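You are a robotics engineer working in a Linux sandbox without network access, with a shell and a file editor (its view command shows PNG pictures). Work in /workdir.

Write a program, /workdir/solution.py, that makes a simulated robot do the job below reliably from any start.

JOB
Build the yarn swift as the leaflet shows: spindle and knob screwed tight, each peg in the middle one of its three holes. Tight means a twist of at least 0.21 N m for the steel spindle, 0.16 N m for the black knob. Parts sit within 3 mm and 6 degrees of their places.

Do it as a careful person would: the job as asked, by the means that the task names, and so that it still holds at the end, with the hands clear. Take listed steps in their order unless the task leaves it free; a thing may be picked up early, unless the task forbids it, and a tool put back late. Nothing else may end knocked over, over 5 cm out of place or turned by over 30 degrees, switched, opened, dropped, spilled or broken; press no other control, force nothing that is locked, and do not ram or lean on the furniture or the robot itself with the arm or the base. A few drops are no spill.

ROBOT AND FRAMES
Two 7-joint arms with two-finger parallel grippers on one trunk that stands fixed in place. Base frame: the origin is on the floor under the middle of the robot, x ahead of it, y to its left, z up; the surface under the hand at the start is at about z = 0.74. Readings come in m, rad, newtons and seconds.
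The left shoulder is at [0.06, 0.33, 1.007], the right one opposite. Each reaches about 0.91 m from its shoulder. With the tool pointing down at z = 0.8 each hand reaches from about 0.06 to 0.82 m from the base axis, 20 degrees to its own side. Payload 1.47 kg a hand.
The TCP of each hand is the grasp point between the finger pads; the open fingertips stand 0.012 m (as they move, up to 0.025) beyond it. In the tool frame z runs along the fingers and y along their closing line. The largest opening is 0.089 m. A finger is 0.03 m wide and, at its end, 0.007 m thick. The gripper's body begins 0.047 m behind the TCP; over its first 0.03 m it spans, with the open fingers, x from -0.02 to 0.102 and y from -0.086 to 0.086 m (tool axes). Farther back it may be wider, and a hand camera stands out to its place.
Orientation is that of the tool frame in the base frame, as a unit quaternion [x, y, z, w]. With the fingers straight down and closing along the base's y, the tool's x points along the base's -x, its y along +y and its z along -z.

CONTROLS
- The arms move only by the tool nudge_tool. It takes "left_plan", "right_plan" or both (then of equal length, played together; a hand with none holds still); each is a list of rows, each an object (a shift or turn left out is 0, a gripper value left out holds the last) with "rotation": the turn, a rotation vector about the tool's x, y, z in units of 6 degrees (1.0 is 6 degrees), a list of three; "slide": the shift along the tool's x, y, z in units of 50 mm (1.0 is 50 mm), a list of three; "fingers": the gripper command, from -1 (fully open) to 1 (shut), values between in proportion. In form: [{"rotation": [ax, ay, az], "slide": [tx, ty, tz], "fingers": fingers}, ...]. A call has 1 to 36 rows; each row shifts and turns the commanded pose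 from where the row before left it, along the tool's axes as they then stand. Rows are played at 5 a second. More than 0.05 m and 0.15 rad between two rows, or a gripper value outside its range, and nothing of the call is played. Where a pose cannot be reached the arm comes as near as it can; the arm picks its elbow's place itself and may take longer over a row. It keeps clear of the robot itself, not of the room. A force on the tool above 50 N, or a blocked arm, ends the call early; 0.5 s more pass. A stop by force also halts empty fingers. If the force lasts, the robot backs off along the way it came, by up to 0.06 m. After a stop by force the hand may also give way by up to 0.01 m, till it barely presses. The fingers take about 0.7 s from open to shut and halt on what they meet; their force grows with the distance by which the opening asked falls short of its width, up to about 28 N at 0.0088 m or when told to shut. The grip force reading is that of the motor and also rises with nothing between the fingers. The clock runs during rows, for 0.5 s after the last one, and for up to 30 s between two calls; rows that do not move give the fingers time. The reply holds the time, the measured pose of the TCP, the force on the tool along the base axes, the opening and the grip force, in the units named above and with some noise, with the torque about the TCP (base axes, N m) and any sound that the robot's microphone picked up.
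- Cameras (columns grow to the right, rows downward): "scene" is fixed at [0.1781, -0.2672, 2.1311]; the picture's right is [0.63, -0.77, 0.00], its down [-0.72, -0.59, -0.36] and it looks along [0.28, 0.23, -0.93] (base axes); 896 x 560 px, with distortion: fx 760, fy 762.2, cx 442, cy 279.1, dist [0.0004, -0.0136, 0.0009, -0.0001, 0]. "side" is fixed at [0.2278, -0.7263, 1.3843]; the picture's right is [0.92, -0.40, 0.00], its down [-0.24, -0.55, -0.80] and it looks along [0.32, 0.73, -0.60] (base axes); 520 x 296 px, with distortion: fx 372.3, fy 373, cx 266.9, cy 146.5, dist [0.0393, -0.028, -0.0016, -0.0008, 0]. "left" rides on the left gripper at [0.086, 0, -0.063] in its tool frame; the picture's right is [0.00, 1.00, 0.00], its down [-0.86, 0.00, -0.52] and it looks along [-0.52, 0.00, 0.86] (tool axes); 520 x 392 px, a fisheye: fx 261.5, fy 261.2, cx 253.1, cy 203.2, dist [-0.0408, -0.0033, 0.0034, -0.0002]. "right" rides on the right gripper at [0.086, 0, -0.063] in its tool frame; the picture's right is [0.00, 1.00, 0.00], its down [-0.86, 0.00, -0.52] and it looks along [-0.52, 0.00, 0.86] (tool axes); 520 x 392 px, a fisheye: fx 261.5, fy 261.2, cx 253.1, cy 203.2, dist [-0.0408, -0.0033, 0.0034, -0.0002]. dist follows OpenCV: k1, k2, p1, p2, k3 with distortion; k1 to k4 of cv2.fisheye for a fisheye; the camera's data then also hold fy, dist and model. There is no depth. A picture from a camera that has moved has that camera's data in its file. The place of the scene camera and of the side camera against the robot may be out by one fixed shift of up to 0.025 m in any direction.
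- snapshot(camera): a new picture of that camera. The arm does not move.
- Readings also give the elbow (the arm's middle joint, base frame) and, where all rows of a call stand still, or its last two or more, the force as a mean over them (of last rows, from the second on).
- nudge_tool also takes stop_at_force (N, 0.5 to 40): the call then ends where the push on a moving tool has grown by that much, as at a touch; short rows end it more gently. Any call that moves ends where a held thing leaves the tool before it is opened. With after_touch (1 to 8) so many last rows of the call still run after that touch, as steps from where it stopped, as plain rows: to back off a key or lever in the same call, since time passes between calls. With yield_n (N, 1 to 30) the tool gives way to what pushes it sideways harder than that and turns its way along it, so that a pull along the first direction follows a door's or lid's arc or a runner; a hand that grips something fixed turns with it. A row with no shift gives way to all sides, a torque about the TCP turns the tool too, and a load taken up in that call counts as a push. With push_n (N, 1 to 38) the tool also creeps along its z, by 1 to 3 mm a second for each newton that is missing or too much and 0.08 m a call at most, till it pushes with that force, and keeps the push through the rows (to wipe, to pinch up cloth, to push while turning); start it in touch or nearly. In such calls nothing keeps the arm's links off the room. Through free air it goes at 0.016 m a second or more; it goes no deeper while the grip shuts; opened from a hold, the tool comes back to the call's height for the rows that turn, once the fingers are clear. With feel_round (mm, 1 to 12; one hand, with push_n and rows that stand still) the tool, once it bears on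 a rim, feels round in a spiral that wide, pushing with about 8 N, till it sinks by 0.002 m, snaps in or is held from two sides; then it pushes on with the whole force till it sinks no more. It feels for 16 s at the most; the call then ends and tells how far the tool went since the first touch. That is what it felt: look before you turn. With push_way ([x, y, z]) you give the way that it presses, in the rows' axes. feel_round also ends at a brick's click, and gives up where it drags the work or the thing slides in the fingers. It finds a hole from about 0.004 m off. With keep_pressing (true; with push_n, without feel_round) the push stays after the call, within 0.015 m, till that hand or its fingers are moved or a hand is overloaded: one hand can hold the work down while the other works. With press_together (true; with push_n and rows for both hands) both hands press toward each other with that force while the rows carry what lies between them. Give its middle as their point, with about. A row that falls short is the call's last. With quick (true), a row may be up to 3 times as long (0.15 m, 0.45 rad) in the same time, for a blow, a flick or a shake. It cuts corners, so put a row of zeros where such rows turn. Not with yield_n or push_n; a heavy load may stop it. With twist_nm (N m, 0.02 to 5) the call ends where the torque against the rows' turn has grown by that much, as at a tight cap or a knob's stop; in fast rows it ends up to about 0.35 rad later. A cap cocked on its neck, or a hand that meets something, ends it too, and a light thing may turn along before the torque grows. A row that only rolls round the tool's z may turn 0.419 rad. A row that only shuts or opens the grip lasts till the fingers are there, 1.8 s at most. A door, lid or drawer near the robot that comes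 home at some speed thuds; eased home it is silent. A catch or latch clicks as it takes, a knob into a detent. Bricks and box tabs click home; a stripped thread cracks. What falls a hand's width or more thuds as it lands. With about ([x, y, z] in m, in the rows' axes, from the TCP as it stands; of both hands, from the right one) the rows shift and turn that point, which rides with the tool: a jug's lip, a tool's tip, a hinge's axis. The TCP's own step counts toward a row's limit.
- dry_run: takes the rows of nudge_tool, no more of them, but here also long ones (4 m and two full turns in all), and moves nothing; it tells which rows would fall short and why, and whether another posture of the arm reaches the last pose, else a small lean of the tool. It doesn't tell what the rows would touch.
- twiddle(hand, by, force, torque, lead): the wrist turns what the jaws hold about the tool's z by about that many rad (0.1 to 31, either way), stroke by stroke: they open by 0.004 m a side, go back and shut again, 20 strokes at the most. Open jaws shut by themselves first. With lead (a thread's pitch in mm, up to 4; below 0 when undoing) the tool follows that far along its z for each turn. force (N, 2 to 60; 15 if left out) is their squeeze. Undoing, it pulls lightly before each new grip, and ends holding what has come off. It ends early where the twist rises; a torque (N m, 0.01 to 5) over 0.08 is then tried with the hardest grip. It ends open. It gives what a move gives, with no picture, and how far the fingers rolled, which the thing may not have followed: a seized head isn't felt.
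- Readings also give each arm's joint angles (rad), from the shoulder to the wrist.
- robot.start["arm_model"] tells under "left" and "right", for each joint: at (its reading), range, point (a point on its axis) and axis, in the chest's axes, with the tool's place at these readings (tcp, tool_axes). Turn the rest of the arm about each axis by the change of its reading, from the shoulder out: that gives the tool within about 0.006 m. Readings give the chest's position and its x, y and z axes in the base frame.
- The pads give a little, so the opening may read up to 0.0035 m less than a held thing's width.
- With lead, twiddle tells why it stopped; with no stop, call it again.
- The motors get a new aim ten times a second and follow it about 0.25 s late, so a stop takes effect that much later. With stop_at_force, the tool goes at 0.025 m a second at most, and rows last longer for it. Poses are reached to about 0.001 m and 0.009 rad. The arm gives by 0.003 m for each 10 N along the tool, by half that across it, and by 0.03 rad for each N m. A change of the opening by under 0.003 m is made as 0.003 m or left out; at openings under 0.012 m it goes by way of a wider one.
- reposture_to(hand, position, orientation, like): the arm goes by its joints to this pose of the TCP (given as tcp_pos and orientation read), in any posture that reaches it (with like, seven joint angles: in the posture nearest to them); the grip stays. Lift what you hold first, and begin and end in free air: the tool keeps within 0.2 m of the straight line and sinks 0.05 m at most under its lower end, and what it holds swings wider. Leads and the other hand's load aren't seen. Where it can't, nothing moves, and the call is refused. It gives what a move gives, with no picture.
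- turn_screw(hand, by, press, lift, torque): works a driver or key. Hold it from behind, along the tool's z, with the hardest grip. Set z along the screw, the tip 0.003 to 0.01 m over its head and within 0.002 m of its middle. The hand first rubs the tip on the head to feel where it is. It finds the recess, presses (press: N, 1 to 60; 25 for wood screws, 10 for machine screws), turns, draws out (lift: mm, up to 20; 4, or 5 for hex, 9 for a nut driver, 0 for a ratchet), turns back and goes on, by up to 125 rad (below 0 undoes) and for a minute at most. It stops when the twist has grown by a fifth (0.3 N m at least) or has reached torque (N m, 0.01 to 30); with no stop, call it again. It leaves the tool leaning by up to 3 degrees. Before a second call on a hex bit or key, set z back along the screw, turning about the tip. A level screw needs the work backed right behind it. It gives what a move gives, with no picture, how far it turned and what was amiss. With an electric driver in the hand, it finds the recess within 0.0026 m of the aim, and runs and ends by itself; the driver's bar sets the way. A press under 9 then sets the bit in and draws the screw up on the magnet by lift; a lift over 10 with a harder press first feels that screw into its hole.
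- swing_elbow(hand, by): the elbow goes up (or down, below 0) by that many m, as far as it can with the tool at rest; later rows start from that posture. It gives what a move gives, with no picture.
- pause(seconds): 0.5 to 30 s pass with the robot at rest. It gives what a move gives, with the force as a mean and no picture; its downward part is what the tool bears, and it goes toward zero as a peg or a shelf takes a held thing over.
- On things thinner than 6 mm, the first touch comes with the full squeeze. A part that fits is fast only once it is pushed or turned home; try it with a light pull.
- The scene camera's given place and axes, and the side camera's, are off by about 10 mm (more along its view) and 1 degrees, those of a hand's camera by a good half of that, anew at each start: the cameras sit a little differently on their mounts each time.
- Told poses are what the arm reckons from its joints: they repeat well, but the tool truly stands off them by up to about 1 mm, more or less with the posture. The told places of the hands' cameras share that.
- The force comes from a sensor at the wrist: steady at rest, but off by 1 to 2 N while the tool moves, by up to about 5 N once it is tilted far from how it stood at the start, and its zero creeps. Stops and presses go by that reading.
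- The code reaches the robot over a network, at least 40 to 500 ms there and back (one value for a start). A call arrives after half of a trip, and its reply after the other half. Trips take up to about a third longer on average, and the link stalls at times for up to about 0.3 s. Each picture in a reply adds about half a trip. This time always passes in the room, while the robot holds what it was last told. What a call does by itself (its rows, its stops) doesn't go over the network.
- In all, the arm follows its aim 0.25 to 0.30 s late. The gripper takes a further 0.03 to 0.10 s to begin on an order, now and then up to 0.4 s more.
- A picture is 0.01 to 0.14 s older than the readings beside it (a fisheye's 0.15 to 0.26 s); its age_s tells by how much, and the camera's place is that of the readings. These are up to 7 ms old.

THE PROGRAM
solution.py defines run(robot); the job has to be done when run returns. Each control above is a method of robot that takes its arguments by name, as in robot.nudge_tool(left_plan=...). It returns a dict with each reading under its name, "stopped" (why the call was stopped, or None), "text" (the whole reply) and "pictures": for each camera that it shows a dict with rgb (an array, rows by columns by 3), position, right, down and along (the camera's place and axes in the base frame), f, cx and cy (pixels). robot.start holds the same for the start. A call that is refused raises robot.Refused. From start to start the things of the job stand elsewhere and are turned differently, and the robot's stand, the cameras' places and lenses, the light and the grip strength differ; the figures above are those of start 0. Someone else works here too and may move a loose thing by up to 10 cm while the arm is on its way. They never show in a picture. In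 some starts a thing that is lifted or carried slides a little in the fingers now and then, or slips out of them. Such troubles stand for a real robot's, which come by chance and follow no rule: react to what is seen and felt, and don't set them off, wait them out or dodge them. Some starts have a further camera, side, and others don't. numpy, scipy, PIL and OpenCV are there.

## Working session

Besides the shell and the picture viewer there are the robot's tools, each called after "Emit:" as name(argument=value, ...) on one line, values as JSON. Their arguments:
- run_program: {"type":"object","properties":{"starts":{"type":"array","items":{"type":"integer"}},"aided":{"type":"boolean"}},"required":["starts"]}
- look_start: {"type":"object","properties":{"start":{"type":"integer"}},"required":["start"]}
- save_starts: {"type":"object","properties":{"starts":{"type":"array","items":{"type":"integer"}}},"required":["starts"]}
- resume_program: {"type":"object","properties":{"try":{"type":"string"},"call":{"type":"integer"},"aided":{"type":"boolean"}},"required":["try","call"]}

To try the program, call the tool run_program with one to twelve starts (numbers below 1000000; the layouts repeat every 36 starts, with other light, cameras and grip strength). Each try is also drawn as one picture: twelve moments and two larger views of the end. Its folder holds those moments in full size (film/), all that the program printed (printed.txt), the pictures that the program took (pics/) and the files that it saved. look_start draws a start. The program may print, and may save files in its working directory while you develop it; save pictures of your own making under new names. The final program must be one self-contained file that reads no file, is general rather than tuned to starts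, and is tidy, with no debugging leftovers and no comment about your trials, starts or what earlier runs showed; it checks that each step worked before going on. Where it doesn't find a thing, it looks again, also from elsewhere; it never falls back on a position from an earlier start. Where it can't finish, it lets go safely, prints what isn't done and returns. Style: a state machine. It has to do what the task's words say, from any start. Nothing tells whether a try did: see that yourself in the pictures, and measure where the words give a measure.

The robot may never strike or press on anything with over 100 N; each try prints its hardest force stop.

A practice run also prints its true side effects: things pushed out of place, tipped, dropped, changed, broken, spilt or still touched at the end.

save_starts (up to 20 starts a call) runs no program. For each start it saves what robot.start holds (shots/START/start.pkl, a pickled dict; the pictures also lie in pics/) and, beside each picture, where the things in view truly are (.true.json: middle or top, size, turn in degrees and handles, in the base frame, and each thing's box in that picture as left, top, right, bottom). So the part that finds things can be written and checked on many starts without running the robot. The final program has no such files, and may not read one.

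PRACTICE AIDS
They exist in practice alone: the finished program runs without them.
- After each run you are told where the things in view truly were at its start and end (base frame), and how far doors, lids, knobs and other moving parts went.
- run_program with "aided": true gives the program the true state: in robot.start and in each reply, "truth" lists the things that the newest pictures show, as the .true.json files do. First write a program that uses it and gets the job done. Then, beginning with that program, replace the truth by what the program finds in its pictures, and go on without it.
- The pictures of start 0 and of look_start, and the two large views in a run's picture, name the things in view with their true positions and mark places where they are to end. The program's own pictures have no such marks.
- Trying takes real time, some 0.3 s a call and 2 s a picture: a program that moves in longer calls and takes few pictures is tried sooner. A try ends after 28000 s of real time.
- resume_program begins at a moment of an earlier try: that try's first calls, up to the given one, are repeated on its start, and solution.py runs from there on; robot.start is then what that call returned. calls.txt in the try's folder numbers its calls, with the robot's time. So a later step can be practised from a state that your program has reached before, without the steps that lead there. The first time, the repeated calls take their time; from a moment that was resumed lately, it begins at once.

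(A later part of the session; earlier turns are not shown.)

```bash
cd /workdir && sed -n '1,330p' src/f_skills.py
```

```text
# ---------------------------------------------------------------------------------------------
# Skills
# ---------------------------------------------------------------------------------------------

# Camera places, headings and tilts for the left hand; the right hand's are their mirror images.
SURVEY = (((0.68, 0.30, 1.11), 180, -22), ((0.55, 0.14, 1.07), -90, -15),
          ((0.55, 0.06, 1.07), 90, -15), ((0.50, 0.22, 1.05), 25, -10))
PARK = np.array([0.38, 0.44, 1.03])
TOUCH, HEAVIEST = 3.0, 3.2
PEG_PUSH = 9.0
SAG = 0.5 * MM
PECKS = np.array([(-0.3, 0), (-1.2, 0), (0.8, 0), (-0.3, 1), (-0.3, -1), (-2.1, 0), (1.7, 0),
                  (-1.2, 1), (-1.2, -1), (0.8, 1), (0.8, -1)]) * 1.2 * MM
PALM = 47 * MM
STROKE_END = 150 * DEG
TIGHTENING_STROKE = 0.8
SNUG, AMPLE_TWIST, HARDEST_TWIST = 0.13, 0.235, 0.36
GIVE = 0.3 * MM
PRESSES = ((12, 0.6 * MM), (22, 0.6 * MM), (32, 2.5 * MM), (38, 0.0))
ROTOR = ("beech arm", "walnut arm", "peg 1", "peg 2", "peg 3", "peg 4")


@dataclass
class Load:
    """A part in a hand. The body's pose is in the tool frame; hanging: the upward force read as it hangs free."""
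    body: Body
    grip: Grip
    hanging: float = 0.0


class Hands:
    """Moves, looks, grips and releases, and keeps the scene up to date."""

    def __init__(self, robot):
        self.rig, self.scene = Rig(robot), Scene()
        self.loads, self.anchors, self.parked = {}, {}, set()
        self.openings = dict.fromkeys(HANDS, WIDEST)
        self.attempt, self.failures = None, Counter()
        self.unladen = 0.0

    def carried(self):
        return {hand: load.body.at(self.rig.pose(hand) @ load.body.pose) for hand, load in self.loads.items()}

    def planner(self, hand=None, targets=(), extra=()):
        """A planner for one hand, which minds the other, or for either. targets: loose parts or step names."""
        bodies = self.scene.bodies(but=targets) + list(extra)
        if hand and OTHER[hand] not in self.parked:
            bodies += [self.rig.gripper(OTHER[hand])] + [body for owner, body in self.carried().items() if owner != hand]
        built = self.scene.swift.bodies() if self.scene.swift else {}
        targets = [built.get(target, target) for target in targets if target in built or isinstance(target, Body)]
        return Planner(self.rig.arms, np.vstack([self.scene.clutter] + [body.skin() for body in bodies]), targets, self.failures)

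    def outline_points(self, hand, opening=0.0):
        points = gripper(max(self.rig.opening(hand), opening)).skin
        return np.vstack([points, self.loads[hand].body.skin()]) if hand in self.loads else points

    def travel(self, hand, goal, opening=None, rest=0):
        """Goes over everything to the goal, and sets the fingers on the way."""
        rig, start = self.rig, self.rig.pose(hand)
        low = hand in self.loads and not self.scene.missing(list(self.carried().values()))
        floor = TABLE + (0.04 if low else 0.12) * (norm((goal - start)[:2, 3]) > 0.06)
        rows = rig.rows(hand, self.planner(hand).route(hand, start, goal, self.outline_points(hand, opening or 0.0), floor))
        if opening is not None:
            rows.insert(len(rows) // 2, {**STILL, **fingers_row(opening)})
            self.openings[hand] = opening
        self.parked.discard(hand)
        rig.play(hand, rows + [STILL] * rest)
        if not rig.is_at(hand, goal, 6 * MM, 3 * DEG):
            note("travel fell short", hand, (goal - rig.pose(hand))[:3, 3] * 1000, rig.readings[f"{hand}_joint angles"])  #DEV
            here, there = (rig.arms[hand].drawn_in(moved(tool, max(PARK[2] - tool[2, 3], 0) * UP))
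                           for tool in (rig.pose(hand), goal))
            rig.move(hand, here)
            rig.reposture(hand, self.parking(hand))
            rig.reposture(hand, there)
            rig.move(hand, goal, rest=3)
            if not rig.is_at(hand, goal, 6 * MM, 3 * DEG):
                raise Mishap(f"the {hand} hand did not get to its goal")

    def parking(self, hand):
        return self.rig.arms[hand].upright(PARK * [1, SIDE[hand], 1])

    def park(self, hand):
        if hand not in self.parked:
            self.travel(hand, self.parking(hand))
            if self.rig.has_drifted(hand):
                self.rig.reposture(hand, self.parking(hand))
            self.parked.add(hand)

    def survey(self):
        """Views of the whole table from both hands, which start and end empty and parked."""
        rig, views = self.rig, []
        for hand in HANDS:
            rig.set_fingers(hand, WIDEST)
            self.parked.discard(hand)
            for place, heading, tilt in SURVEY:
                tool = pointing_down(SIDE[hand] * heading * DEG, tilt * DEG)
                rig.reposture(hand, moved(tool, np.array(place) * [1, SIDE[hand], 1] - apply(tool, rig.mounts[hand][:3, 3])))
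                rig.call("pause", seconds=0.5)
                views.append(rig.look(hand))
            rig.reposture(hand, self.parking(hand))
            self.parked.add(hand)
        return views

    def look_at(self, place, count):
        """Views of a place from different sides. A hand with a load looks past it, so as not to carry it far."""
        views, hands, opening = [], list(self.loads) or HANDS, None if self.loads else WIDEST
        for _ in range(count):
            headings = [attitude_of(view.tool)[0] for view in views]
            hand, tool = self.planner().viewpoint(place, hands, self.outline_points(hands[0], opening or 0.0), headings)
            self.park(OTHER[hand])
            self.travel(hand, tool, opening, rest=3)
            views.append(self.rig.look(hand, self.carried().values()))
        return views

    def sight_part(self, body, view):
        """Refits a loose part, or the block that it stands in, and gives the part's pose."""
        scene = self.scene
        seen = scene.fixtures["block"] if body in scene.socketed else body
        match = fit(seen, [view], scene.bodies(), LYING, reaches=(5, 4, 3, 3) if seen.kind == "spindle" else (8, 5, 3, 3))
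        truth_note(self.rig, match.body)  #DEV
        note("sight", seen.kind, (match.body.place - seen.place) * 1000, match.share, match.count)  #DEV
        if not match:
            scene.remove(seen)
            raise Mishap(f"the {seen.kind} is not where it was")
        scene.move(seen, match.body.pose)
        return body.pose

    def sight_swift(self, views):
        swift = self.scene.swift
        before = swift.centre  #DEV
        swift.lost = not swift.locate(views, self.scene.around_swift() + list(self.carried().values()))
        note("swift", (swift.centre - before) * 1000, np.degrees(list(swift.yaws.values())))  #DEV
        if swift.lost:
            raise Mishap("the swift is not where it was")

    def fit_slid(self, hand, views):
        """The best fit of the part in the hand, from wherever it may have slid or tipped between the pads."""
        tool, load = views[0].grippers[HANDS.index(hand)].pose, self.loads[hand].body
        down = unit(tool[2, 1] * tool[:3, 1] - UP)
        axes = np.c_[np.cross(tool[:3, 1], down), tool[:3, 1], down]
        spread = (0.3, 0.2, 4, 0.2, 3, 0.2) if len(views) == 1 else (4, 0.5, 4, 0.5, 4, 0.5)
        guesses = [load.at(moved(tool @ turn(y=tip * DEG), drop * MM * down) @ load.pose)
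                   for drop in (0, 4, 8, 13, 18) for tip in ((0, -6, 6, -14, 14) if load.shape.radius > 0.03 else (0,))]
        return max((fit(guess, views, self.scene.bodies(), spread, axes, (6, 4, 3, 3)) for guess in guesses),
                   key=lambda slid: slid.merit - 0.5 * norm(rotation_between(tool @ load.pose, slid.body.pose)))

    def sight_load(self, hand, views, may_have_slid=True):
        """Refits the part in the hand to a view from that hand, or to one from each. Gives the match."""
        tool, load = views[0].grippers[HANDS.index(hand)].pose, self.loads[hand].body
        spread = (0.8, 0.2, 0.1, 0.2, 0.4, 0.2) if len(views) == 1 else (1, 0.4, 1, 0.4, 1.5, 0.4)
        match = fit(load.at(tool @ load.pose), views, self.scene.bodies(), spread, tool[:3, :3], (5, 4, 3, 3))
        if may_have_slid and match.share < 0.9:
            slid = self.fit_slid(hand, views)
            note("slid?", match.share, match.count, match.shown, slid.share, slid.count, slid.shown)  #DEV
            if slid and slid.share > match.share + 1.2 / np.sqrt(slid.shown):
                match = slid
        held = load.at(tool @ load.pose)  #DEV
        truth_note(self.rig, match.body)  #DEV
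        note("load", len(views), (match.body.middle - held.middle) @ tool[:3, :3] * 1000, np.degrees(rotation_between(held.pose, match.body.pose)), match.share, match.count)  #DEV
        if match:
            load.pose = inverse(tool) @ match.body.pose
        return match

    def shut(self, hand, width):
        self.rig.set_fingers(hand, 0.0)
        note("grip", self.rig.opening(hand) * 1000, self.rig.readings[f"{hand}_grip_force"], self.rig.force(hand))  #DEV
        self.check_grip(hand, width)

    def check_grip(self, hand, width):
        if not -4.5 * MM < self.rig.opening(hand) - width < 3.2 * MM:
            raise Mishap("the fingers did not close on the part")

    def reach(self, stance, part_pose, sight):
        """Looks from above and goes down around a part. sight(view) gives the part's pose; so does this."""
        rig, hand, tool = self.rig, stance.hand, stance.tool(part_pose)
        self.attempt = hand, stance.grip
        hover = max(HOVER, self.planner(hand).bare.rise(apply(tool, gripper(stance.opening).skin)) + 0.016)
        self.travel(hand, rig.arms[hand].drawn_in(moved(tool, hover * UP)), stance.opening, rest=3)
        self.unladen, part_pose = rig.force(hand)[2], sight(rig.look(hand))
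        tool = stance.tool(part_pose)
        above = rig.arms[hand].drawn_in(moved(tool, hover * UP))
        if rig.play(hand, rig.rows(hand, [above] + straight(above, tool, 5 * MM)) + [STILL] * 2, stop_at_force=4):
            raise Mishap("the hand touched something on its way down")
        if not rig.is_at(hand, tool, 0.8 * MM, 1 * DEG):
            rig.move(hand, tool, rest=2)
        if not rig.is_at(hand, tool, 3 * MM, 3 * DEG):
            raise Mishap(f"the {hand} hand did not get down to the part")
        return part_pose

    def release(self, hand, opening=None, way=0.06 * UP):
        """Opens, unless told otherwise as wide as the hand came, and draws back."""
        rig = self.rig
        self.loads.pop(hand, None)
        self.anchors.pop(hand, None)
        path = straight(rig.pose(hand), moved(rig.pose(hand), way), 0.015)
        rig.play(hand, [fingers_row(opening or self.openings[hand])] + rig.rows(hand, path) + [STILL] * 3)

    def back_off(self, hand):
        """Rises clear of the work. Only a part that comes along freely stays in the hand."""
        rig = self.rig
        if hand in self.loads and rig.opening(hand) > self.loads[hand].grip.width - 4.5 * MM:
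            rise = self.planner(hand).bare.rise(apply(rig.pose(hand), self.outline_points(hand)), 2)
            if not rig.move(hand, moved(rig.pose(hand), max(rise + 0.01, 0.0) * UP), 4 * MM, stop_at_force=6):
                return
        self.release(hand)

    def take_up(self, stance, body, part_pose):
        """Notes a part as held; the fingers have centred it."""
        x, _, z = (inverse(self.rig.pose(stance.hand)) @ stance.tool(part_pose))[:3, 3]
        self.loads[stance.hand] = Load(body.at(shift(x, 0, z) @ inverse(stance.grip.tool)), stance.grip)

    def pick(self, body, stance):
        """Lifts a loose part. If more hangs on it than any part weighs, it is set back."""
        rig, hand = self.rig, stance.hand
        self.park(OTHER[hand])
        part_pose = self.reach(stance, body.pose, lambda view: self.sight_part(body, view))
        self.scene.remove(body)
        self.shut(hand, stance.grip.width)
        self.take_up(stance, body, part_pose)
        down = rig.pose(hand)
        rig.move(hand, moved(down, 0.03 * UP), 0.008)
        note("weight", self.unladen - rig.force(hand)[2])  #DEV
        if self.unladen - rig.force(hand)[2] > HEAVIEST:
            rig.move(hand, down, 0.004)
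            self.release(hand)
            raise Mishap(f"the {body.kind} does not come free")

    def hand_over(self, transfer):
        rig, giver, receiver = self.rig, transfer.take.hand, transfer.receiver
        self.travel(giver, transfer.meeting @ inverse(self.loads[giver].body.pose))
        self.travel(receiver.hand, receiver.tool(transfer.meeting) @ shift(z=-STANDOFF), receiver.opening, rest=3)
        self.sight_load(giver, [rig.look(hand) for hand in HANDS])
        held = self.carried()[giver]
        tool = receiver.tool(held.pose)
        standoff = tool @ shift(z=-STANDOFF)
        path = straight(rig.pose(receiver.hand), standoff, 5 * MM) + straight(standoff, tool, 5 * MM)
        try:
            if rig.play(receiver.hand, rig.rows(receiver.hand, path) + [STILL] * 2, stop_at_force=4):
                raise Mishap("the hand touched the part that it was to take over")
            rig.move_exactly(receiver.hand, tool)
            self.shut(receiver.hand, receiver.grip.width)
        except Mishap:
            self.release(receiver.hand, way=(standoff - rig.pose(receiver.hand))[:3, 3])
            raise
        self.take_up(receiver, held, held.pose)
        self.release(giver, self.loads[giver].grip.width + 0.016, -STANDOFF * rig.pose(giver)[:3, 2])
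        self.sight_load(receiver.hand, [rig.look(hand) for hand in HANDS])
        self.park(giver)

    def steady(self):
        """Takes a hand that holds the swift back to its pose; it gives way at each touch of the other."""
        for hand, anchor in self.anchors.items():
            if not self.rig.is_at(hand, anchor, 0.7 * MM, 1 * DEG):
                self.rig.move(hand, anchor, 2 * MM, rest=1)

    def lower(self, hand, goal, rim=0.0, force=TOUCH):
        """Sinks until the load bears, slowly past a rim so high over the goal. Gives how high it stops."""
        self.steady()
        heights = [(self.rig.pose(hand) - goal)[2, 3]]
        while heights[-1] > -(4 + 0.65 * force) * MM:
            near = min(abs(heights[-1] - rim), abs(heights[-1])) < 8 * MM
            heights.append(heights[-1] - (1.5 if near else 5) * MM)
        self.rig.play(hand, self.rig.rows(hand, [moved(goal, height * UP) for height in heights]), stop_at_force=force)
        return (self.rig.pose(hand) - goal)[2, 3]

    def put_down(self, stance, part_pose):
        """Sets the load on the table; gives it as it lies there."""
        hand, goal = stance.hand, part_pose @ stance.variant
        load = self.loads[hand]
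        self.travel(hand, moved(goal @ inverse(load.body.pose), 0.045 * UP), rest=3)
        self.sight_load(hand, [self.rig.look(hand)])
        tool = goal @ inverse(load.body.pose)
        self.rig.move(hand, moved(tool, 0.04 * UP))
        gap = self.lower(hand, tool)
        note("put", gap * 1000)  #DEV
        if not -5.5 * MM < gap < 9 * MM:
            self.scene.avoid(load.body.at(goal))
            raise Mishap(f"the {load.body.kind} does not come to rest on the table there")
        self.release(hand, stance.opening)
        return load.body.at(part_pose @ stance.variant)

    def aim(self, step, view):
        """The step's seat, by the part that takes it as this view shows it."""
        self.sight_swift([view])
        swift, others = self.scene.swift, self.scene.bodies(but=[step.on]) + list(self.carried().values())
        base = swift.bodies()[step.on]
        match = fit(base, [view], others, (0.8, 0.8, 0, 0, 0, 0.5 if step.on in BARS else 0), reaches=(3, 3, 3))
        truth_note(self.rig, match.body)  #DEV
        note("aim", step.on, (match.body.place - base.place) * 1000, match.share, match.count)  #DEV
        return (match.body.pose @ inverse(base.pose) if match else np.eye(4)) @ swift.seat(step)

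    def line_up(self, hand, step, variant):
        """Looks at the load and at what takes it. Gives the view and the load's pose at home."""
        rig, load = self.rig, self.loads[hand]
        aside = shift(y=0.04 if step.kind in ARMS else 0.0)
        lookout = self.scene.swift.seat(step) @ variant @ aside @ inverse(load.body.pose)
        self.travel(hand, moved(lookout, (step.entry - step.home + 0.025) * UP), rest=3)
        load.hanging, view = rig.force(hand)[2], rig.look(hand)
        if self.sight_load(hand, [view]).refuted:
            raise Mishap(f"the {step.kind} is askew in the fingers")
        return view, self.aim(step, view) @ variant

    def peck(self, hand, goal, rim, aside, afresh):
        """Sinks the load toward its goal from just over a rim. Gives how high it stops."""
        rig, tool = self.rig, goal @ inverse(self.loads[hand].body.pose)
        tool = moved(tool, tool[:3, :2] @ aside * [1, 1, 0])
        if afresh:
            rig.move(hand, moved(tool, (rim + 18 * MM) * UP))
            rig.move_exactly(hand, moved(tool, (rim + 7 * MM) * UP))
        else:
            rig.move(hand, moved(rig.pose(hand), ((tool - rig.pose(hand))[2, 3] + rim + 4 * MM) * UP))
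        gap = self.lower(hand, tool, rim)
        note("gap", gap * 1000, rig.force(hand))  #DEV
        if gap < -5 * MM:
            raise Mishap("it meets nothing at its place")
        return gap

    def gauge(self, hand, view, early):
        """Corrects the load by a touch on a rim that came so much too early. Gives the correction."""
        if not 1.5 * MM < abs(early) < 9 * MM:
            return 0.0
        load = self.loads[hand].body
        load.pose = moved(load.pose, -early * view.tool[2, :3])
        note("gauge", early * 1000)  #DEV
        self.sight_load(hand, [view], may_have_slid=False)
        return early

    def let_in(self, hand, step, variant):
```

```bash
cd /workdir && cat runs/049_start129/pics/228_right.json; echo; sed -n '330,471p' src/f_skills.py | sed -n '1,40p'; grep -n snapshot runs/049_start129/calls.txt | awk '{print $1":"$2}' | cut -d: -f2- | tr '\n' ' '
```

```text
{"position": [0.8667, -0.3502, 1.0051], "right": [0.2564, -0.9666, -0.002], "down": [-0.963, -0.2552, -0.0862], "along": [0.0828, 0.024, -0.9962], "f": 261.5, "cx": 253.1, "cy": 203.2, "fy": 261.2, "dist": [-0.0408, -0.0033, 0.0034, -0.0002], "model": "fisheye", "age_s": 0.214}
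    def let_in(self, hand, step, variant):
        """Lowers the load into or over what takes it; where it meets a rim, it tries again a little aside."""
        view, seat = self.line_up(hand, step, variant)
        goal, rim = moved(seat, step.drive * UP), step.entry - step.home - step.drive
        slack = 9 * MM if step.kind in ("spacer", "ring", "beech arm") else 3.5 * MM
        gap = self.peck(hand, goal, rim, PECKS[0], True)
        if gap < slack:
            return
        correction = self.gauge(hand, view, gap + SAG - rim)
        gap -= correction
        for k, aside in enumerate(PECKS[0 if correction else 1:]):
            gap = self.peck(hand, goal, gap, aside, correction and k == 0)
            if gap < slack:
                return
        raise Mishap("it does not go home")

    def is_held_back(self, hand):
        """Whether the load resists a short lift."""
        self.rig.move(hand, moved(self.rig.pose(hand), 4 * MM * UP))
        note("lift", self.rig.force(hand)[2] - self.loads[hand].hanging)  #DEV
        return self.rig.force(hand)[2] < self.loads[hand].hanging - 1.7

    def stand_peg(self, hand, step, variant):
        """Feels the arm beside the hole, finds the hole by light touches and pushes the peg in so far that it stands."""
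        view, seat = self.line_up(hand, step, variant)
        face = self.peck(hand, moved(seat, 11 * MM * self.scene.swift.seat(step)[:3, 0]), step.drive, PECKS[0], True)
        face -= self.gauge(hand, view, face + SAG - step.drive)
        for k, aside in enumerate(PECKS):
            gap = self.peck(hand, seat, face, aside, k == 0)
            home = moved(self.rig.pose(hand), -gap * UP)
            if gap < face - 1.4 * MM or self.is_held_back(hand):
                gap = self.lower(hand, home, gap, PEG_PUSH)
                note("push", gap * 1000, self.rig.force(hand))  #DEV
                if gap < face - 3.5 * MM:
                    return
        raise Mishap("it does not find its hole")

    def press(self, hand, seat):
        """Takes a peg that stands in its hole by the neck and pushes it home with the palm. Gives the gap that is left.

6:12.7 9:17.7 12:25.2 15:29.2 20:37.6 23:42.6 26:49.2 29:53.3 32:80.4 37:94.7 43:111.2 48:123.5 52:131.1 54:136.7 59:147.9 66:161.3 69:171.7 75:189.9 76:190.3 83:204.5 84:204.9 87:216.5 113:296.4 115:305.0 120:317.3 129:337.5 133:350.5 139:362.6 145:376.3 147:381.2 153:393.4 159:406.3 161:410.7 166:422.3 173:436.7 176:445.2 181:456.9 188:470.6 191:482.6 196:497.8 208:518.7 210:523.3 212:528.7 215:533.2 217:537.9 219:542.6 222:547.1 224:551.8 226:557.3 232:575.4 237:586.2 243:597.8 246:606.5 251:620.1 279:708.3 281:712.2 287:723.7 290:732.7 294:744.9 306:775.7 311:791.9 317:805.9 320:814.6 326:827.7 330:837.1 363:899.4 366:907.2 371:920.4 373:926.3 378:938.0 383:948.6 414:1006.4 417:1014.4 422:1027.5 424:1032.0 430:1045.1 434:1053.9 463:1111.4 466:1119.2 471:1132.4 473:1136.8 479:1150.5 483:1159.3 516:1220.8 519:1229.3 525:1244.8 528:1254.0 531:1263.5 
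```

```bash
cd /workdir && cat src/g_machine.py
```

```text
# ---------------------------------------------------------------------------------------------
# The state machine
# ---------------------------------------------------------------------------------------------

class State(Enum):
    SURVEY = auto()
    NEXT_STEP = auto()
    CLEAR_WAY = auto()
    TURN_ARMS = auto()
    FETCH = auto()
    HAND_OVER = auto()
    MOUNT = auto()
    SCREW = auto()
    PRESS = auto()
    CHECK = auto()
    TIGHTEN = auto()
    INSPECT = auto()
    RECOVER = auto()
    SEARCH = auto()
    SET_DOWN = auto()
    GIVE_UP = auto()
    DONE = auto()


PEG_STATION = 115 * DEG
PEG_SLACK = 3.5 * MM
MOST_MISHAPS, MOST_OVERLOADS, MOST_STATES, MOST_TIGHTENINGS = 12, 2, 100, 4
# A fit or a plan that is left without data counts as a mishap too.
SETBACKS = (Mishap, ValueError, LookupError)


class Builder(Hands):
    """Each state is the method of its name, which gives the next state."""

    def __init__(self, robot):
        super().__init__(robot)
        self.step = STEPS[0]
        self.transfer = self.fitter = None
        self.turning = 0.0
        self.mishaps, self.states, self.tightenings = Counter(), Counter(), Counter()
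        self.interrupted = State.SURVEY
        self.trouble_spot = None

    def run(self, state=State.SURVEY):
        while state is not State.DONE:
            self.states[self.step] += 1
            if self.states[self.step] > MOST_STATES:
                state = State.GIVE_UP
            mark(self, state)  #DEV
            try:
                state = getattr(self, f"on_{state.name.lower()}")()
            except SETBACKS as mishap:
                print(f"{self.step.name}: {mishap}")
                note("MISHAP", mishap)  #DEV
                self.mishaps[self.step] += 1
                self.failures[self.attempt] += 1
                if state not in (State.RECOVER, State.SEARCH):
                    self.interrupted, self.trouble_spot = state, self.spot_of(mishap)
                hopeless = self.mishaps[self.step] > MOST_MISHAPS or self.rig.overloads > MOST_OVERLOADS
                state = State.GIVE_UP if hopeless else State.RECOVER

    def on_survey(self):
        rig, self.scene = self.rig, Scene()
        for hand in HANDS:
            rig.reposture(hand, self.parking(hand))
        views, bars = self.survey(), []
        for kind in BARS:
            bars += [part(kind, guess) for guess in candidates(kind, np.eye(4), views, bars, WHOLE_TABLE, TABLE, 1)]
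        rig.mounts = calibrate(views, bars, rig.mounts)
        self.scene.loose = [body for body in bars if judge(body, views, bars)]
        if not self.find_all(views):
            return State.GIVE_UP
        self.scene.lay_out(views)
        return State.NEXT_STEP

    def further_views(self):
        """Yields further views with the place they are of: the block, the whole table, then its parts from close by."""
        scene = self.scene
        if self.loads:
            self.on_set_down()
        if "block" in scene.fixtures and {"peg", "spindle"} & set(scene.missing([])):
            place = scene.fixtures["block"].middle + 0.04 * UP
            yield self.look_at(place, 2), place
        self.park_both()
        yield self.survey(), self.trouble_spot
        for x, y in itertools.product((0.62, 0.4), (-0.25, 0.0, 0.25)):
            place = np.array([x, y, TABLE + 0.04])
            yield self.look_at(place, 2), place

    def find_all(self, views):
        """Takes stock, and looks from elsewhere as long as something is missing. True if the step can go on."""
        for more, place in itertools.chain([([], self.trouble_spot)], self.further_views()):
            views += more
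            missing = self.scene.take_stock(views, list(self.carried().values()), place)
            note("missing", missing)  #DEV
            if not missing:
                return True
        print("Not found: " + ", ".join(missing))
        at_hand = self.step.kind not in missing or any(body.kind == self.step.kind for body in self.scene.loose)
        return at_hand and not {"swift", "block"} & set(missing)

    def peg_hand(self):
        return "left" if self.scene.fixtures["block"].place[1] > self.scene.swift.centre[1] else "right"

    def peg_turn(self, step):
        """How far the arms must turn, clockwise where it is far, to bring a peg's hole to its station."""
        swift = self.scene.swift
        angle = SIDE[self.peg_hand()] * PEG_STATION - bearing(swift.seat(step)[:3, 3] - swift.centre)
        return wrap(angle + 135 * DEG) - 135 * DEG

    def arms_offset(self):
        """How far the arms must turn to stand to the feet as in the leaflet."""
        yaws = self.scene.swift.yaws
        return wrap(yaws["beech foot"] + STEP["beech arm"].angle - yaws["beech arm"] + 60 * DEG, np.pi) - 60 * DEG

    def on_next_step(self):
        scene, swift = self.scene, self.scene.swift
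        screws = swift.screws()
        if not swift.tight.issuperset(screws) and self.tightenings[screws[-1]] < MOST_TIGHTENINGS:
            self.step = screws[-1]
            if swift.fitted[self.step] > PITCH:
                return State.SCREW
            self.turning = wrap(self.arms_offset(), np.pi / 2) if self.step.kind == "knob" else 0.0
            return State.TURN_ARMS if abs(self.turning) > 6 * DEG else State.TIGHTEN
        for step, gap in swift.fitted.items():
            if step.kind == "peg" and gap > PEG_SLACK and self.mishaps[step] < 4:
                self.step, self.turning = step, self.peg_turn(step)
                return State.TURN_ARMS if abs(self.turning) > 20 * DEG else State.PRESS
        pending = swift.pending()
        if not pending:
            self.turning = self.arms_offset()
            return State.TURN_ARMS if abs(self.turning) > 3 * DEG else State.INSPECT
        if any(map(scene.adopt, pending if pending[0].kind == "peg" else pending[:1])):
            return State.NEXT_STEP
        self.step = pending[0]
        if self.step.kind == "peg":
            self.step = max(pending, key=self.peg_turn)
            self.turning = self.peg_turn(self.step)
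            if abs(self.turning) > 20 * DEG:
                return State.TURN_ARMS
        return State.CLEAR_WAY if scene.in_the_way(swift, self.step) else State.FETCH

    def free_spots(self, planner, body, for_both):
        """Yields poses on free spots for each of the part's attitudes, the usual one first."""
        room = FEET_ROOM if body.kind in ("spacer", "spindle", "beech arm", "walnut foot") else ARMS_ROOM
        for attitude in ATTITUDES[body.kind]:
            yield planner.free_spots(body, attitude, self.scene.area, self.scene.swift.centre, room + 0.012, for_both)

    def plan_aside(self, body, for_both=False):
        """A transfer that lays the part on a free spot, as near as can be to its usual attitude."""
        planner, grips = self.planner(targets=[body]), GRIPS[body.kind] + LEANING_GRIPS.get(body.kind, [])
        transfers = (planner.carry(body, grips, np.eye(4), spots) for spots in self.free_spots(planner, body, for_both))
        return next(filter(None, transfers), None)

    def lay_aside(self, body, transfer):
        self.pick(body, transfer.take)
        self.scene.loose.append(self.put_down(transfer.give, np.eye(4)))

    def on_clear_way(self):
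        for body in sorted(self.scene.in_the_way(self.scene.swift, self.step), key=lambda body: body.shape.radius):
            if transfer := self.plan_aside(body):
                note("aside", body.kind, transfer.take.hand, transfer.cost, transfer.give.variant[:2, 3])  #DEV
                self.lay_aside(body, transfer)
                return State.NEXT_STEP
        raise Mishap("the parts in the way cannot be moved")

    def mounting(self):
        """The pose at which the step's part is let go or begins to turn, and what the hand must be able to do there."""
        step = self.step
        options = {"rise": step.entry - step.home + 0.03}
        if step.torque:
            options["sequel"] = lambda tool: [tool @ turn(z=angle) for angle in np.arange(0.5, 4.1, 0.5)]
        return moved(self.scene.swift.seat(step), step.drive * UP * bool(step.torque)), options

    def plan_fetch(self, body):
        planner, (seat, options) = self.planner(targets=[body]), self.mounting()
        grips = [grip for grip in GRIPS[body.kind] if grip.mounts]
        hands = [self.peg_hand()] if body.kind == "peg" else HANDS
        return (planner.carry(body, grips, seat, symmetries(body.kind), hands, **options)
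                or planner.hand_over(body, grips, seat, symmetries(body.kind), hands, **options))

    def on_fetch(self):
        """Takes up the step's part. Where no grip suits, it is laid out anew, or else a neighbour of it."""
        bodies = self.scene.parts_for(self.step)
        if not bodies:
            raise Mishap(f"the {self.step.kind} is missing")
        for body in bodies + self.scene.neighbours(bodies[0]):
            if transfer := body in bodies and self.plan_fetch(body):
                note("plan", transfer.take.hand, transfer.give.hand, transfer.take.cost, transfer.take.grip.cost, transfer.give.cost, transfer.take.opening * 1000)  #DEV
                self.transfer = transfer
                self.pick(body, transfer.take)
                return State.HAND_OVER if transfer.receiver else State.MOUNT
            if transfer := self.plan_aside(body, for_both=True):
                note("regrasp", body.kind, transfer.take.hand, transfer.cost, transfer.take.grip.cost, transfer.give.variant[:2, 3])  #DEV
                self.lay_aside(body, transfer)
                return State.NEXT_STEP
        raise Mishap(f"there is no way to grip the {self.step.kind}", bodies[0].middle)

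    def on_hand_over(self):
        self.hand_over(self.transfer)
        return State.MOUNT

    def on_mount(self):
        step, swift, (hand,) = self.step, self.scene.swift, self.loads
        self.fitter, (seat, options) = hand, self.mounting()
        give = self.planner(hand).stance(hand, self.loads[hand].grip, seat, symmetries(step.kind), False, **options)
        if give is None:
            raise Mishap("the hand cannot take it to its place")
        if step is STEPS[0]:
            self.put_down(give, seat)
            swift.add(step)
        elif step.kind == "peg":
            self.hold_arm(OTHER[hand])
            self.stand_peg(hand, step, give.variant)
            del self.loads[hand]
            swift.add(step, step.drive)
            return State.PRESS
        else:
            self.let_in(hand, step, give.variant)
            swift.add(step, step.drive)
            if step.torque:
                return State.SCREW
            self.release(hand, give.opening)
        return State.CHECK

    def on_screw(self):
        step, swift = self.step, self.scene.swift
        if not self.loads:
            stance = self.planner(targets=[step.name]).hold(
                HANDS, GRIPS[step.kind][:1], swift.bodies()[step.name].pose, symmetries(step.kind), **self.mounting()[1])
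            if stance is None:
                raise Mishap(f"there is no way to reach the {step.kind}")
            self.park(OTHER[stance.hand])
            part_pose = self.reach_swift(stance, step.name)
            self.shut(stance.hand, stance.grip.width)
            self.take_up(stance, swift.bodies()[step.name], part_pose)
        (self.fitter, load), = self.loads.items()
        self.screw_in(self.fitter, step)
        self.release(self.fitter, load.grip.width + 0.022)
        return State.CHECK

    def on_press(self):
        step, swift = self.step, self.scene.swift
        hand = self.fitter = self.peg_hand()
        if not self.anchors:
            self.park(hand)
            self.hold_arm(OTHER[hand])
            peg = swift.bodies()[step.name].pose
            stance = self.planner(hand, [step.name]).hold([hand], GRIPS["peg"][:1], peg, symmetries("peg"))
            if stance is None:
                raise Mishap("there is no way to reach the peg")
            self.reach_swift(stance, step.name)
        swift.add(step, self.press(hand, swift.seat(step)))
        self.release(hand, 0.04, 0.09 * UP)
        self.release(OTHER[hand])
        if swift.fitted[step] > PEG_SLACK:
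            raise Mishap("it does not go home")
        return State.CHECK

    def hold_arm(self, hand):
        """Grips the far end of the arm that takes the peg, so that it cannot tip."""
        swift, step = self.scene.swift, self.step
        arm = swift.bodies()[step.on].pose
        stance = self.planner(hand, ROTOR).hold([hand], ARM_HOLDS, arm, [turn(z=step.angle + np.pi)])
        if stance is None:
            raise Mishap("there is no way to hold the arm")
        self.hold_swift(stance, step.on)

    def on_check(self):
        view = self.rig.look(self.fitter)
        self.sight_swift([view])
        self.confirm(self.step, [view])
        self.failures.clear()
        return State.NEXT_STEP

    def confirm(self, step, views):
        """Makes sure that a fitted part is at its place."""
        swift = self.scene.swift
        body = swift.bodies()[step.name]
        match = fit(body, views, self.scene.bodies(but=[step.name]), (0.7, 0.7, 3, 0, 0, 0), reaches=(5, 4, 3, 3))
        truth_note(self.rig, body)  #DEV
        note("check", step.name, (match.body.place - body.place) * 1000, match.share, match.count, match.shown)  #DEV
        if match.refuted or (match and step.kind in BARS and (match.body.place - body.place)[2] > 5 * MM):
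            del swift.fitted[step]
            raise Mishap(f"the {step.name} is not at its place")

    def plan_tightening(self):
        """A stance that holds a foot, the foot's name, and a stance of the other hand that turns the screw.

        For the knob the walnut foot is preferred: against it the spindle draws up further.
        """
        step, swift, arms, holds, best = self.step, self.scene.swift, self.rig.arms, [], (np.inf,)
        bodies, grips = swift.bodies(), COLLAR_HOLDS if step.kind == "spindle" else GRIPS["knob"][:1]
        for name in FEET:
            planner, reluctance = self.planner(targets=[name]), 2.5 * (step.kind == "knob" and name == "beech foot")
            holds += [(holder, name) for hand, grip, end in itertools.product(HANDS, FOOT_HOLDS, symmetries(name))
                      if (holder := planner.stance(hand, grip, bodies[name].pose, [end], penalty=lambda tool: reluctance))]
        for holder, name in sorted(holds, key=lambda hold: hold[0].cost):
            if holder.cost + 2.0 > best[0]:
                break
            holding = Body("gripper", gripper(holder.opening), holder.tool(bodies[name].pose))
            beside = cKDTree(arms[holder.hand].span(holding.pose))
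            hand = OTHER[holder.hand]
            worker = self.planner(targets=[step.name], extra=[holding]).hold(
                [hand], grips, bodies[step.name].pose, symmetries(step.kind),
                sequel=lambda tool: arc(tool, swift.centre, -TIGHTENING_STROKE, 0.27),
                penalty=lambda tool: 30 * max(0.28 - beside.query(arms[hand].span(tool))[0].min(), 0))
            if worker and holder.cost + worker.cost < best[0]:
                best = holder.cost + worker.cost, holder, name, worker
        if len(best) == 1:
            raise Mishap("there is no way to hold the feet")
        note("tighten plan", best[0], len(holds))  #DEV
        return best[1:]

    def on_tighten(self):
        """Tightens the step's screw. The knob's twist passes through the spindle and so counts for both."""
        swift, (holder, foot, worker) = self.scene.swift, self.plan_tightening()
        self.park(worker.hand)
        self.hold_swift(holder, foot)
        twist = self.tighten(worker, self.step)
        swift.locate([self.rig.look(worker.hand)], self.scene.around_swift())
        self.park(worker.hand)
        self.release(holder.hand)
        self.tightenings[self.step] += 1
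        if twist < SNUG:
            raise Mishap("the twist does not rise")
        print(f"{self.step.name}: turned home with {twist:.2f} N m")
        swift.add(self.step)
        swift.tight.update(screw for screw in swift.screws() if twist >= screw.torque)
        return State.NEXT_STEP

    def on_turn_arms(self):
        swift, planner = self.scene.swift, self.planner(targets=ROTOR)
        bodies = swift.bodies()
        for angle in self.turning * np.array([1, 0.5, 0.25]):
            stances = {name: planner.hold(HANDS, ARM_HOLDS, bodies[name].pose, symmetries(name),
                                          sequel=lambda tool: arc(tool, swift.centre, angle, 0.15)) for name in ARMS}
            if name := min(filter(stances.get, stances), key=lambda name: stances[name].cost, default=None):
                break
        else:
            raise Mishap("there is no way to turn the arms")
        stance = stances[name]
        note("turn", name, stance.hand, stance.cost, np.degrees(angle))  #DEV
        self.park(OTHER[stance.hand])
        yaw = swift.yaws[name]
        self.hold_swift(stance, name)
        angle += yaw - swift.yaws[name]
        self.turn_about(stance.hand, swift.centre, angle, 0.08)
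        note("turned", self.rig.force(stance.hand))  #DEV
        swift.spin(ARMS, angle)
        self.release(stance.hand)
        self.sight_swift([self.rig.look(stance.hand)])
        return State.NEXT_STEP

    def on_inspect(self):
        views = self.look_at(self.scene.swift.centre + 0.1 * UP, 2)
        self.sight_swift(views)
        for step in STEPS[-5:]:
            self.confirm(step, views)
        self.park_both()
        self.report()
        return State.DONE

    def park_both(self, but=()):
        for hand in sorted(set(HANDS) - set(but), key=lambda hand: -self.rig.pose(hand)[2, 3]):
            self.park(hand)

    def free_hands(self):
        """Lifts a load out of the work, then lets go of whatever else is held."""
        for hand in sorted(set(HANDS) - self.parked, key=lambda hand: hand not in self.loads):
            self.back_off(hand)

    def spot_of(self, mishap):
        busy = list(self.loads) or set(HANDS) - self.parked or HANDS
        place = getattr(mishap, "place", None)
        x, y, _ = np.mean([self.rig.pose(hand)[:3, 3] for hand in busy], 0) if place is None else place
        return np.array([x, y, TABLE + 0.04])

    def on_recover(self):
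        self.free_hands()
        self.park_both(but=self.loads)
        return State.SURVEY if self.interrupted is State.SURVEY else State.SEARCH

    def on_search(self):
        swift, views = self.scene.swift, self.look_at(self.trouble_spot, 2 if self.loads else 3)
        if not self.find_all(views):
            return State.GIVE_UP
        if self.step in swift.fitted and self.interrupted in (State.MOUNT, State.SCREW, State.PRESS, State.CHECK):
            self.confirm(self.step, nearest(views, swift.bodies()[self.step.name].middle, 3))
        if not self.loads:
            if not swift.fitted:
                self.scene.swift = self.scene.choose_site()
            return State.NEXT_STEP
        if self.interrupted not in (State.HAND_OVER, State.MOUNT, State.SCREW) or self.mishaps[self.step] % 3 == 0:
            return State.SET_DOWN
        return State.HAND_OVER if self.interrupted is State.HAND_OVER else State.MOUNT

    def on_set_down(self):
        """Lays the load on a free spot: as it usually lies if the hand can, else as it is held."""
        (hand, load), = self.loads.items()
        body, planner = self.carried()[hand], self.planner(hand)
        grip = Grip(inverse(load.body.pose), load.grip.width, 0.0, False)
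        as_held = planner.free_spots(body, pose(body.pose[:3, :3]), self.scene.area, self.scene.swift.centre, ARMS_ROOM, True)
        for spots in itertools.chain(self.free_spots(planner, body, True), [as_held]):
            if stance := planner.stance(hand, grip, np.eye(4), spots, False):
                self.scene.loose.append(self.put_down(stance, np.eye(4)))
                return State.NEXT_STEP
        raise Mishap(f"there is no room to lay the {body.kind} down")

    def let_go(self):
        """Lowers whatever is still held straight down until it bears, and releases it."""
        for hand, body in self.carried().items():
            self.lower(hand, moved(self.rig.pose(hand), (TABLE - body.skin()[:, 2].min()) * UP))
            self.release(hand)

    def on_give_up(self):
        for action in (self.free_hands, lambda: self.loads and self.on_set_down(), self.let_go, self.park_both):
            try:
                action()
            except SETBACKS as mishap:
                print(f"while letting go: {mishap}")
        self.report()
        return State.DONE

    def report(self):
        swift = self.scene.swift or Swift(None, 0.0)
        undone = [f"{step.name} not fitted" for step in swift.pending()]
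        undone += [f"{step.name} not tight" for step in swift.screws() if step not in swift.tight]
        undone += [f"{step.name} not home" for step, gap in swift.fitted.items() if gap > PEG_SLACK]
        undone += ["the finished swift not found again"] * swift.lost
        print("Not done: " + "; ".join(undone) if undone else "The swift is built.")


def run(robot):
    Builder(robot).run()
```

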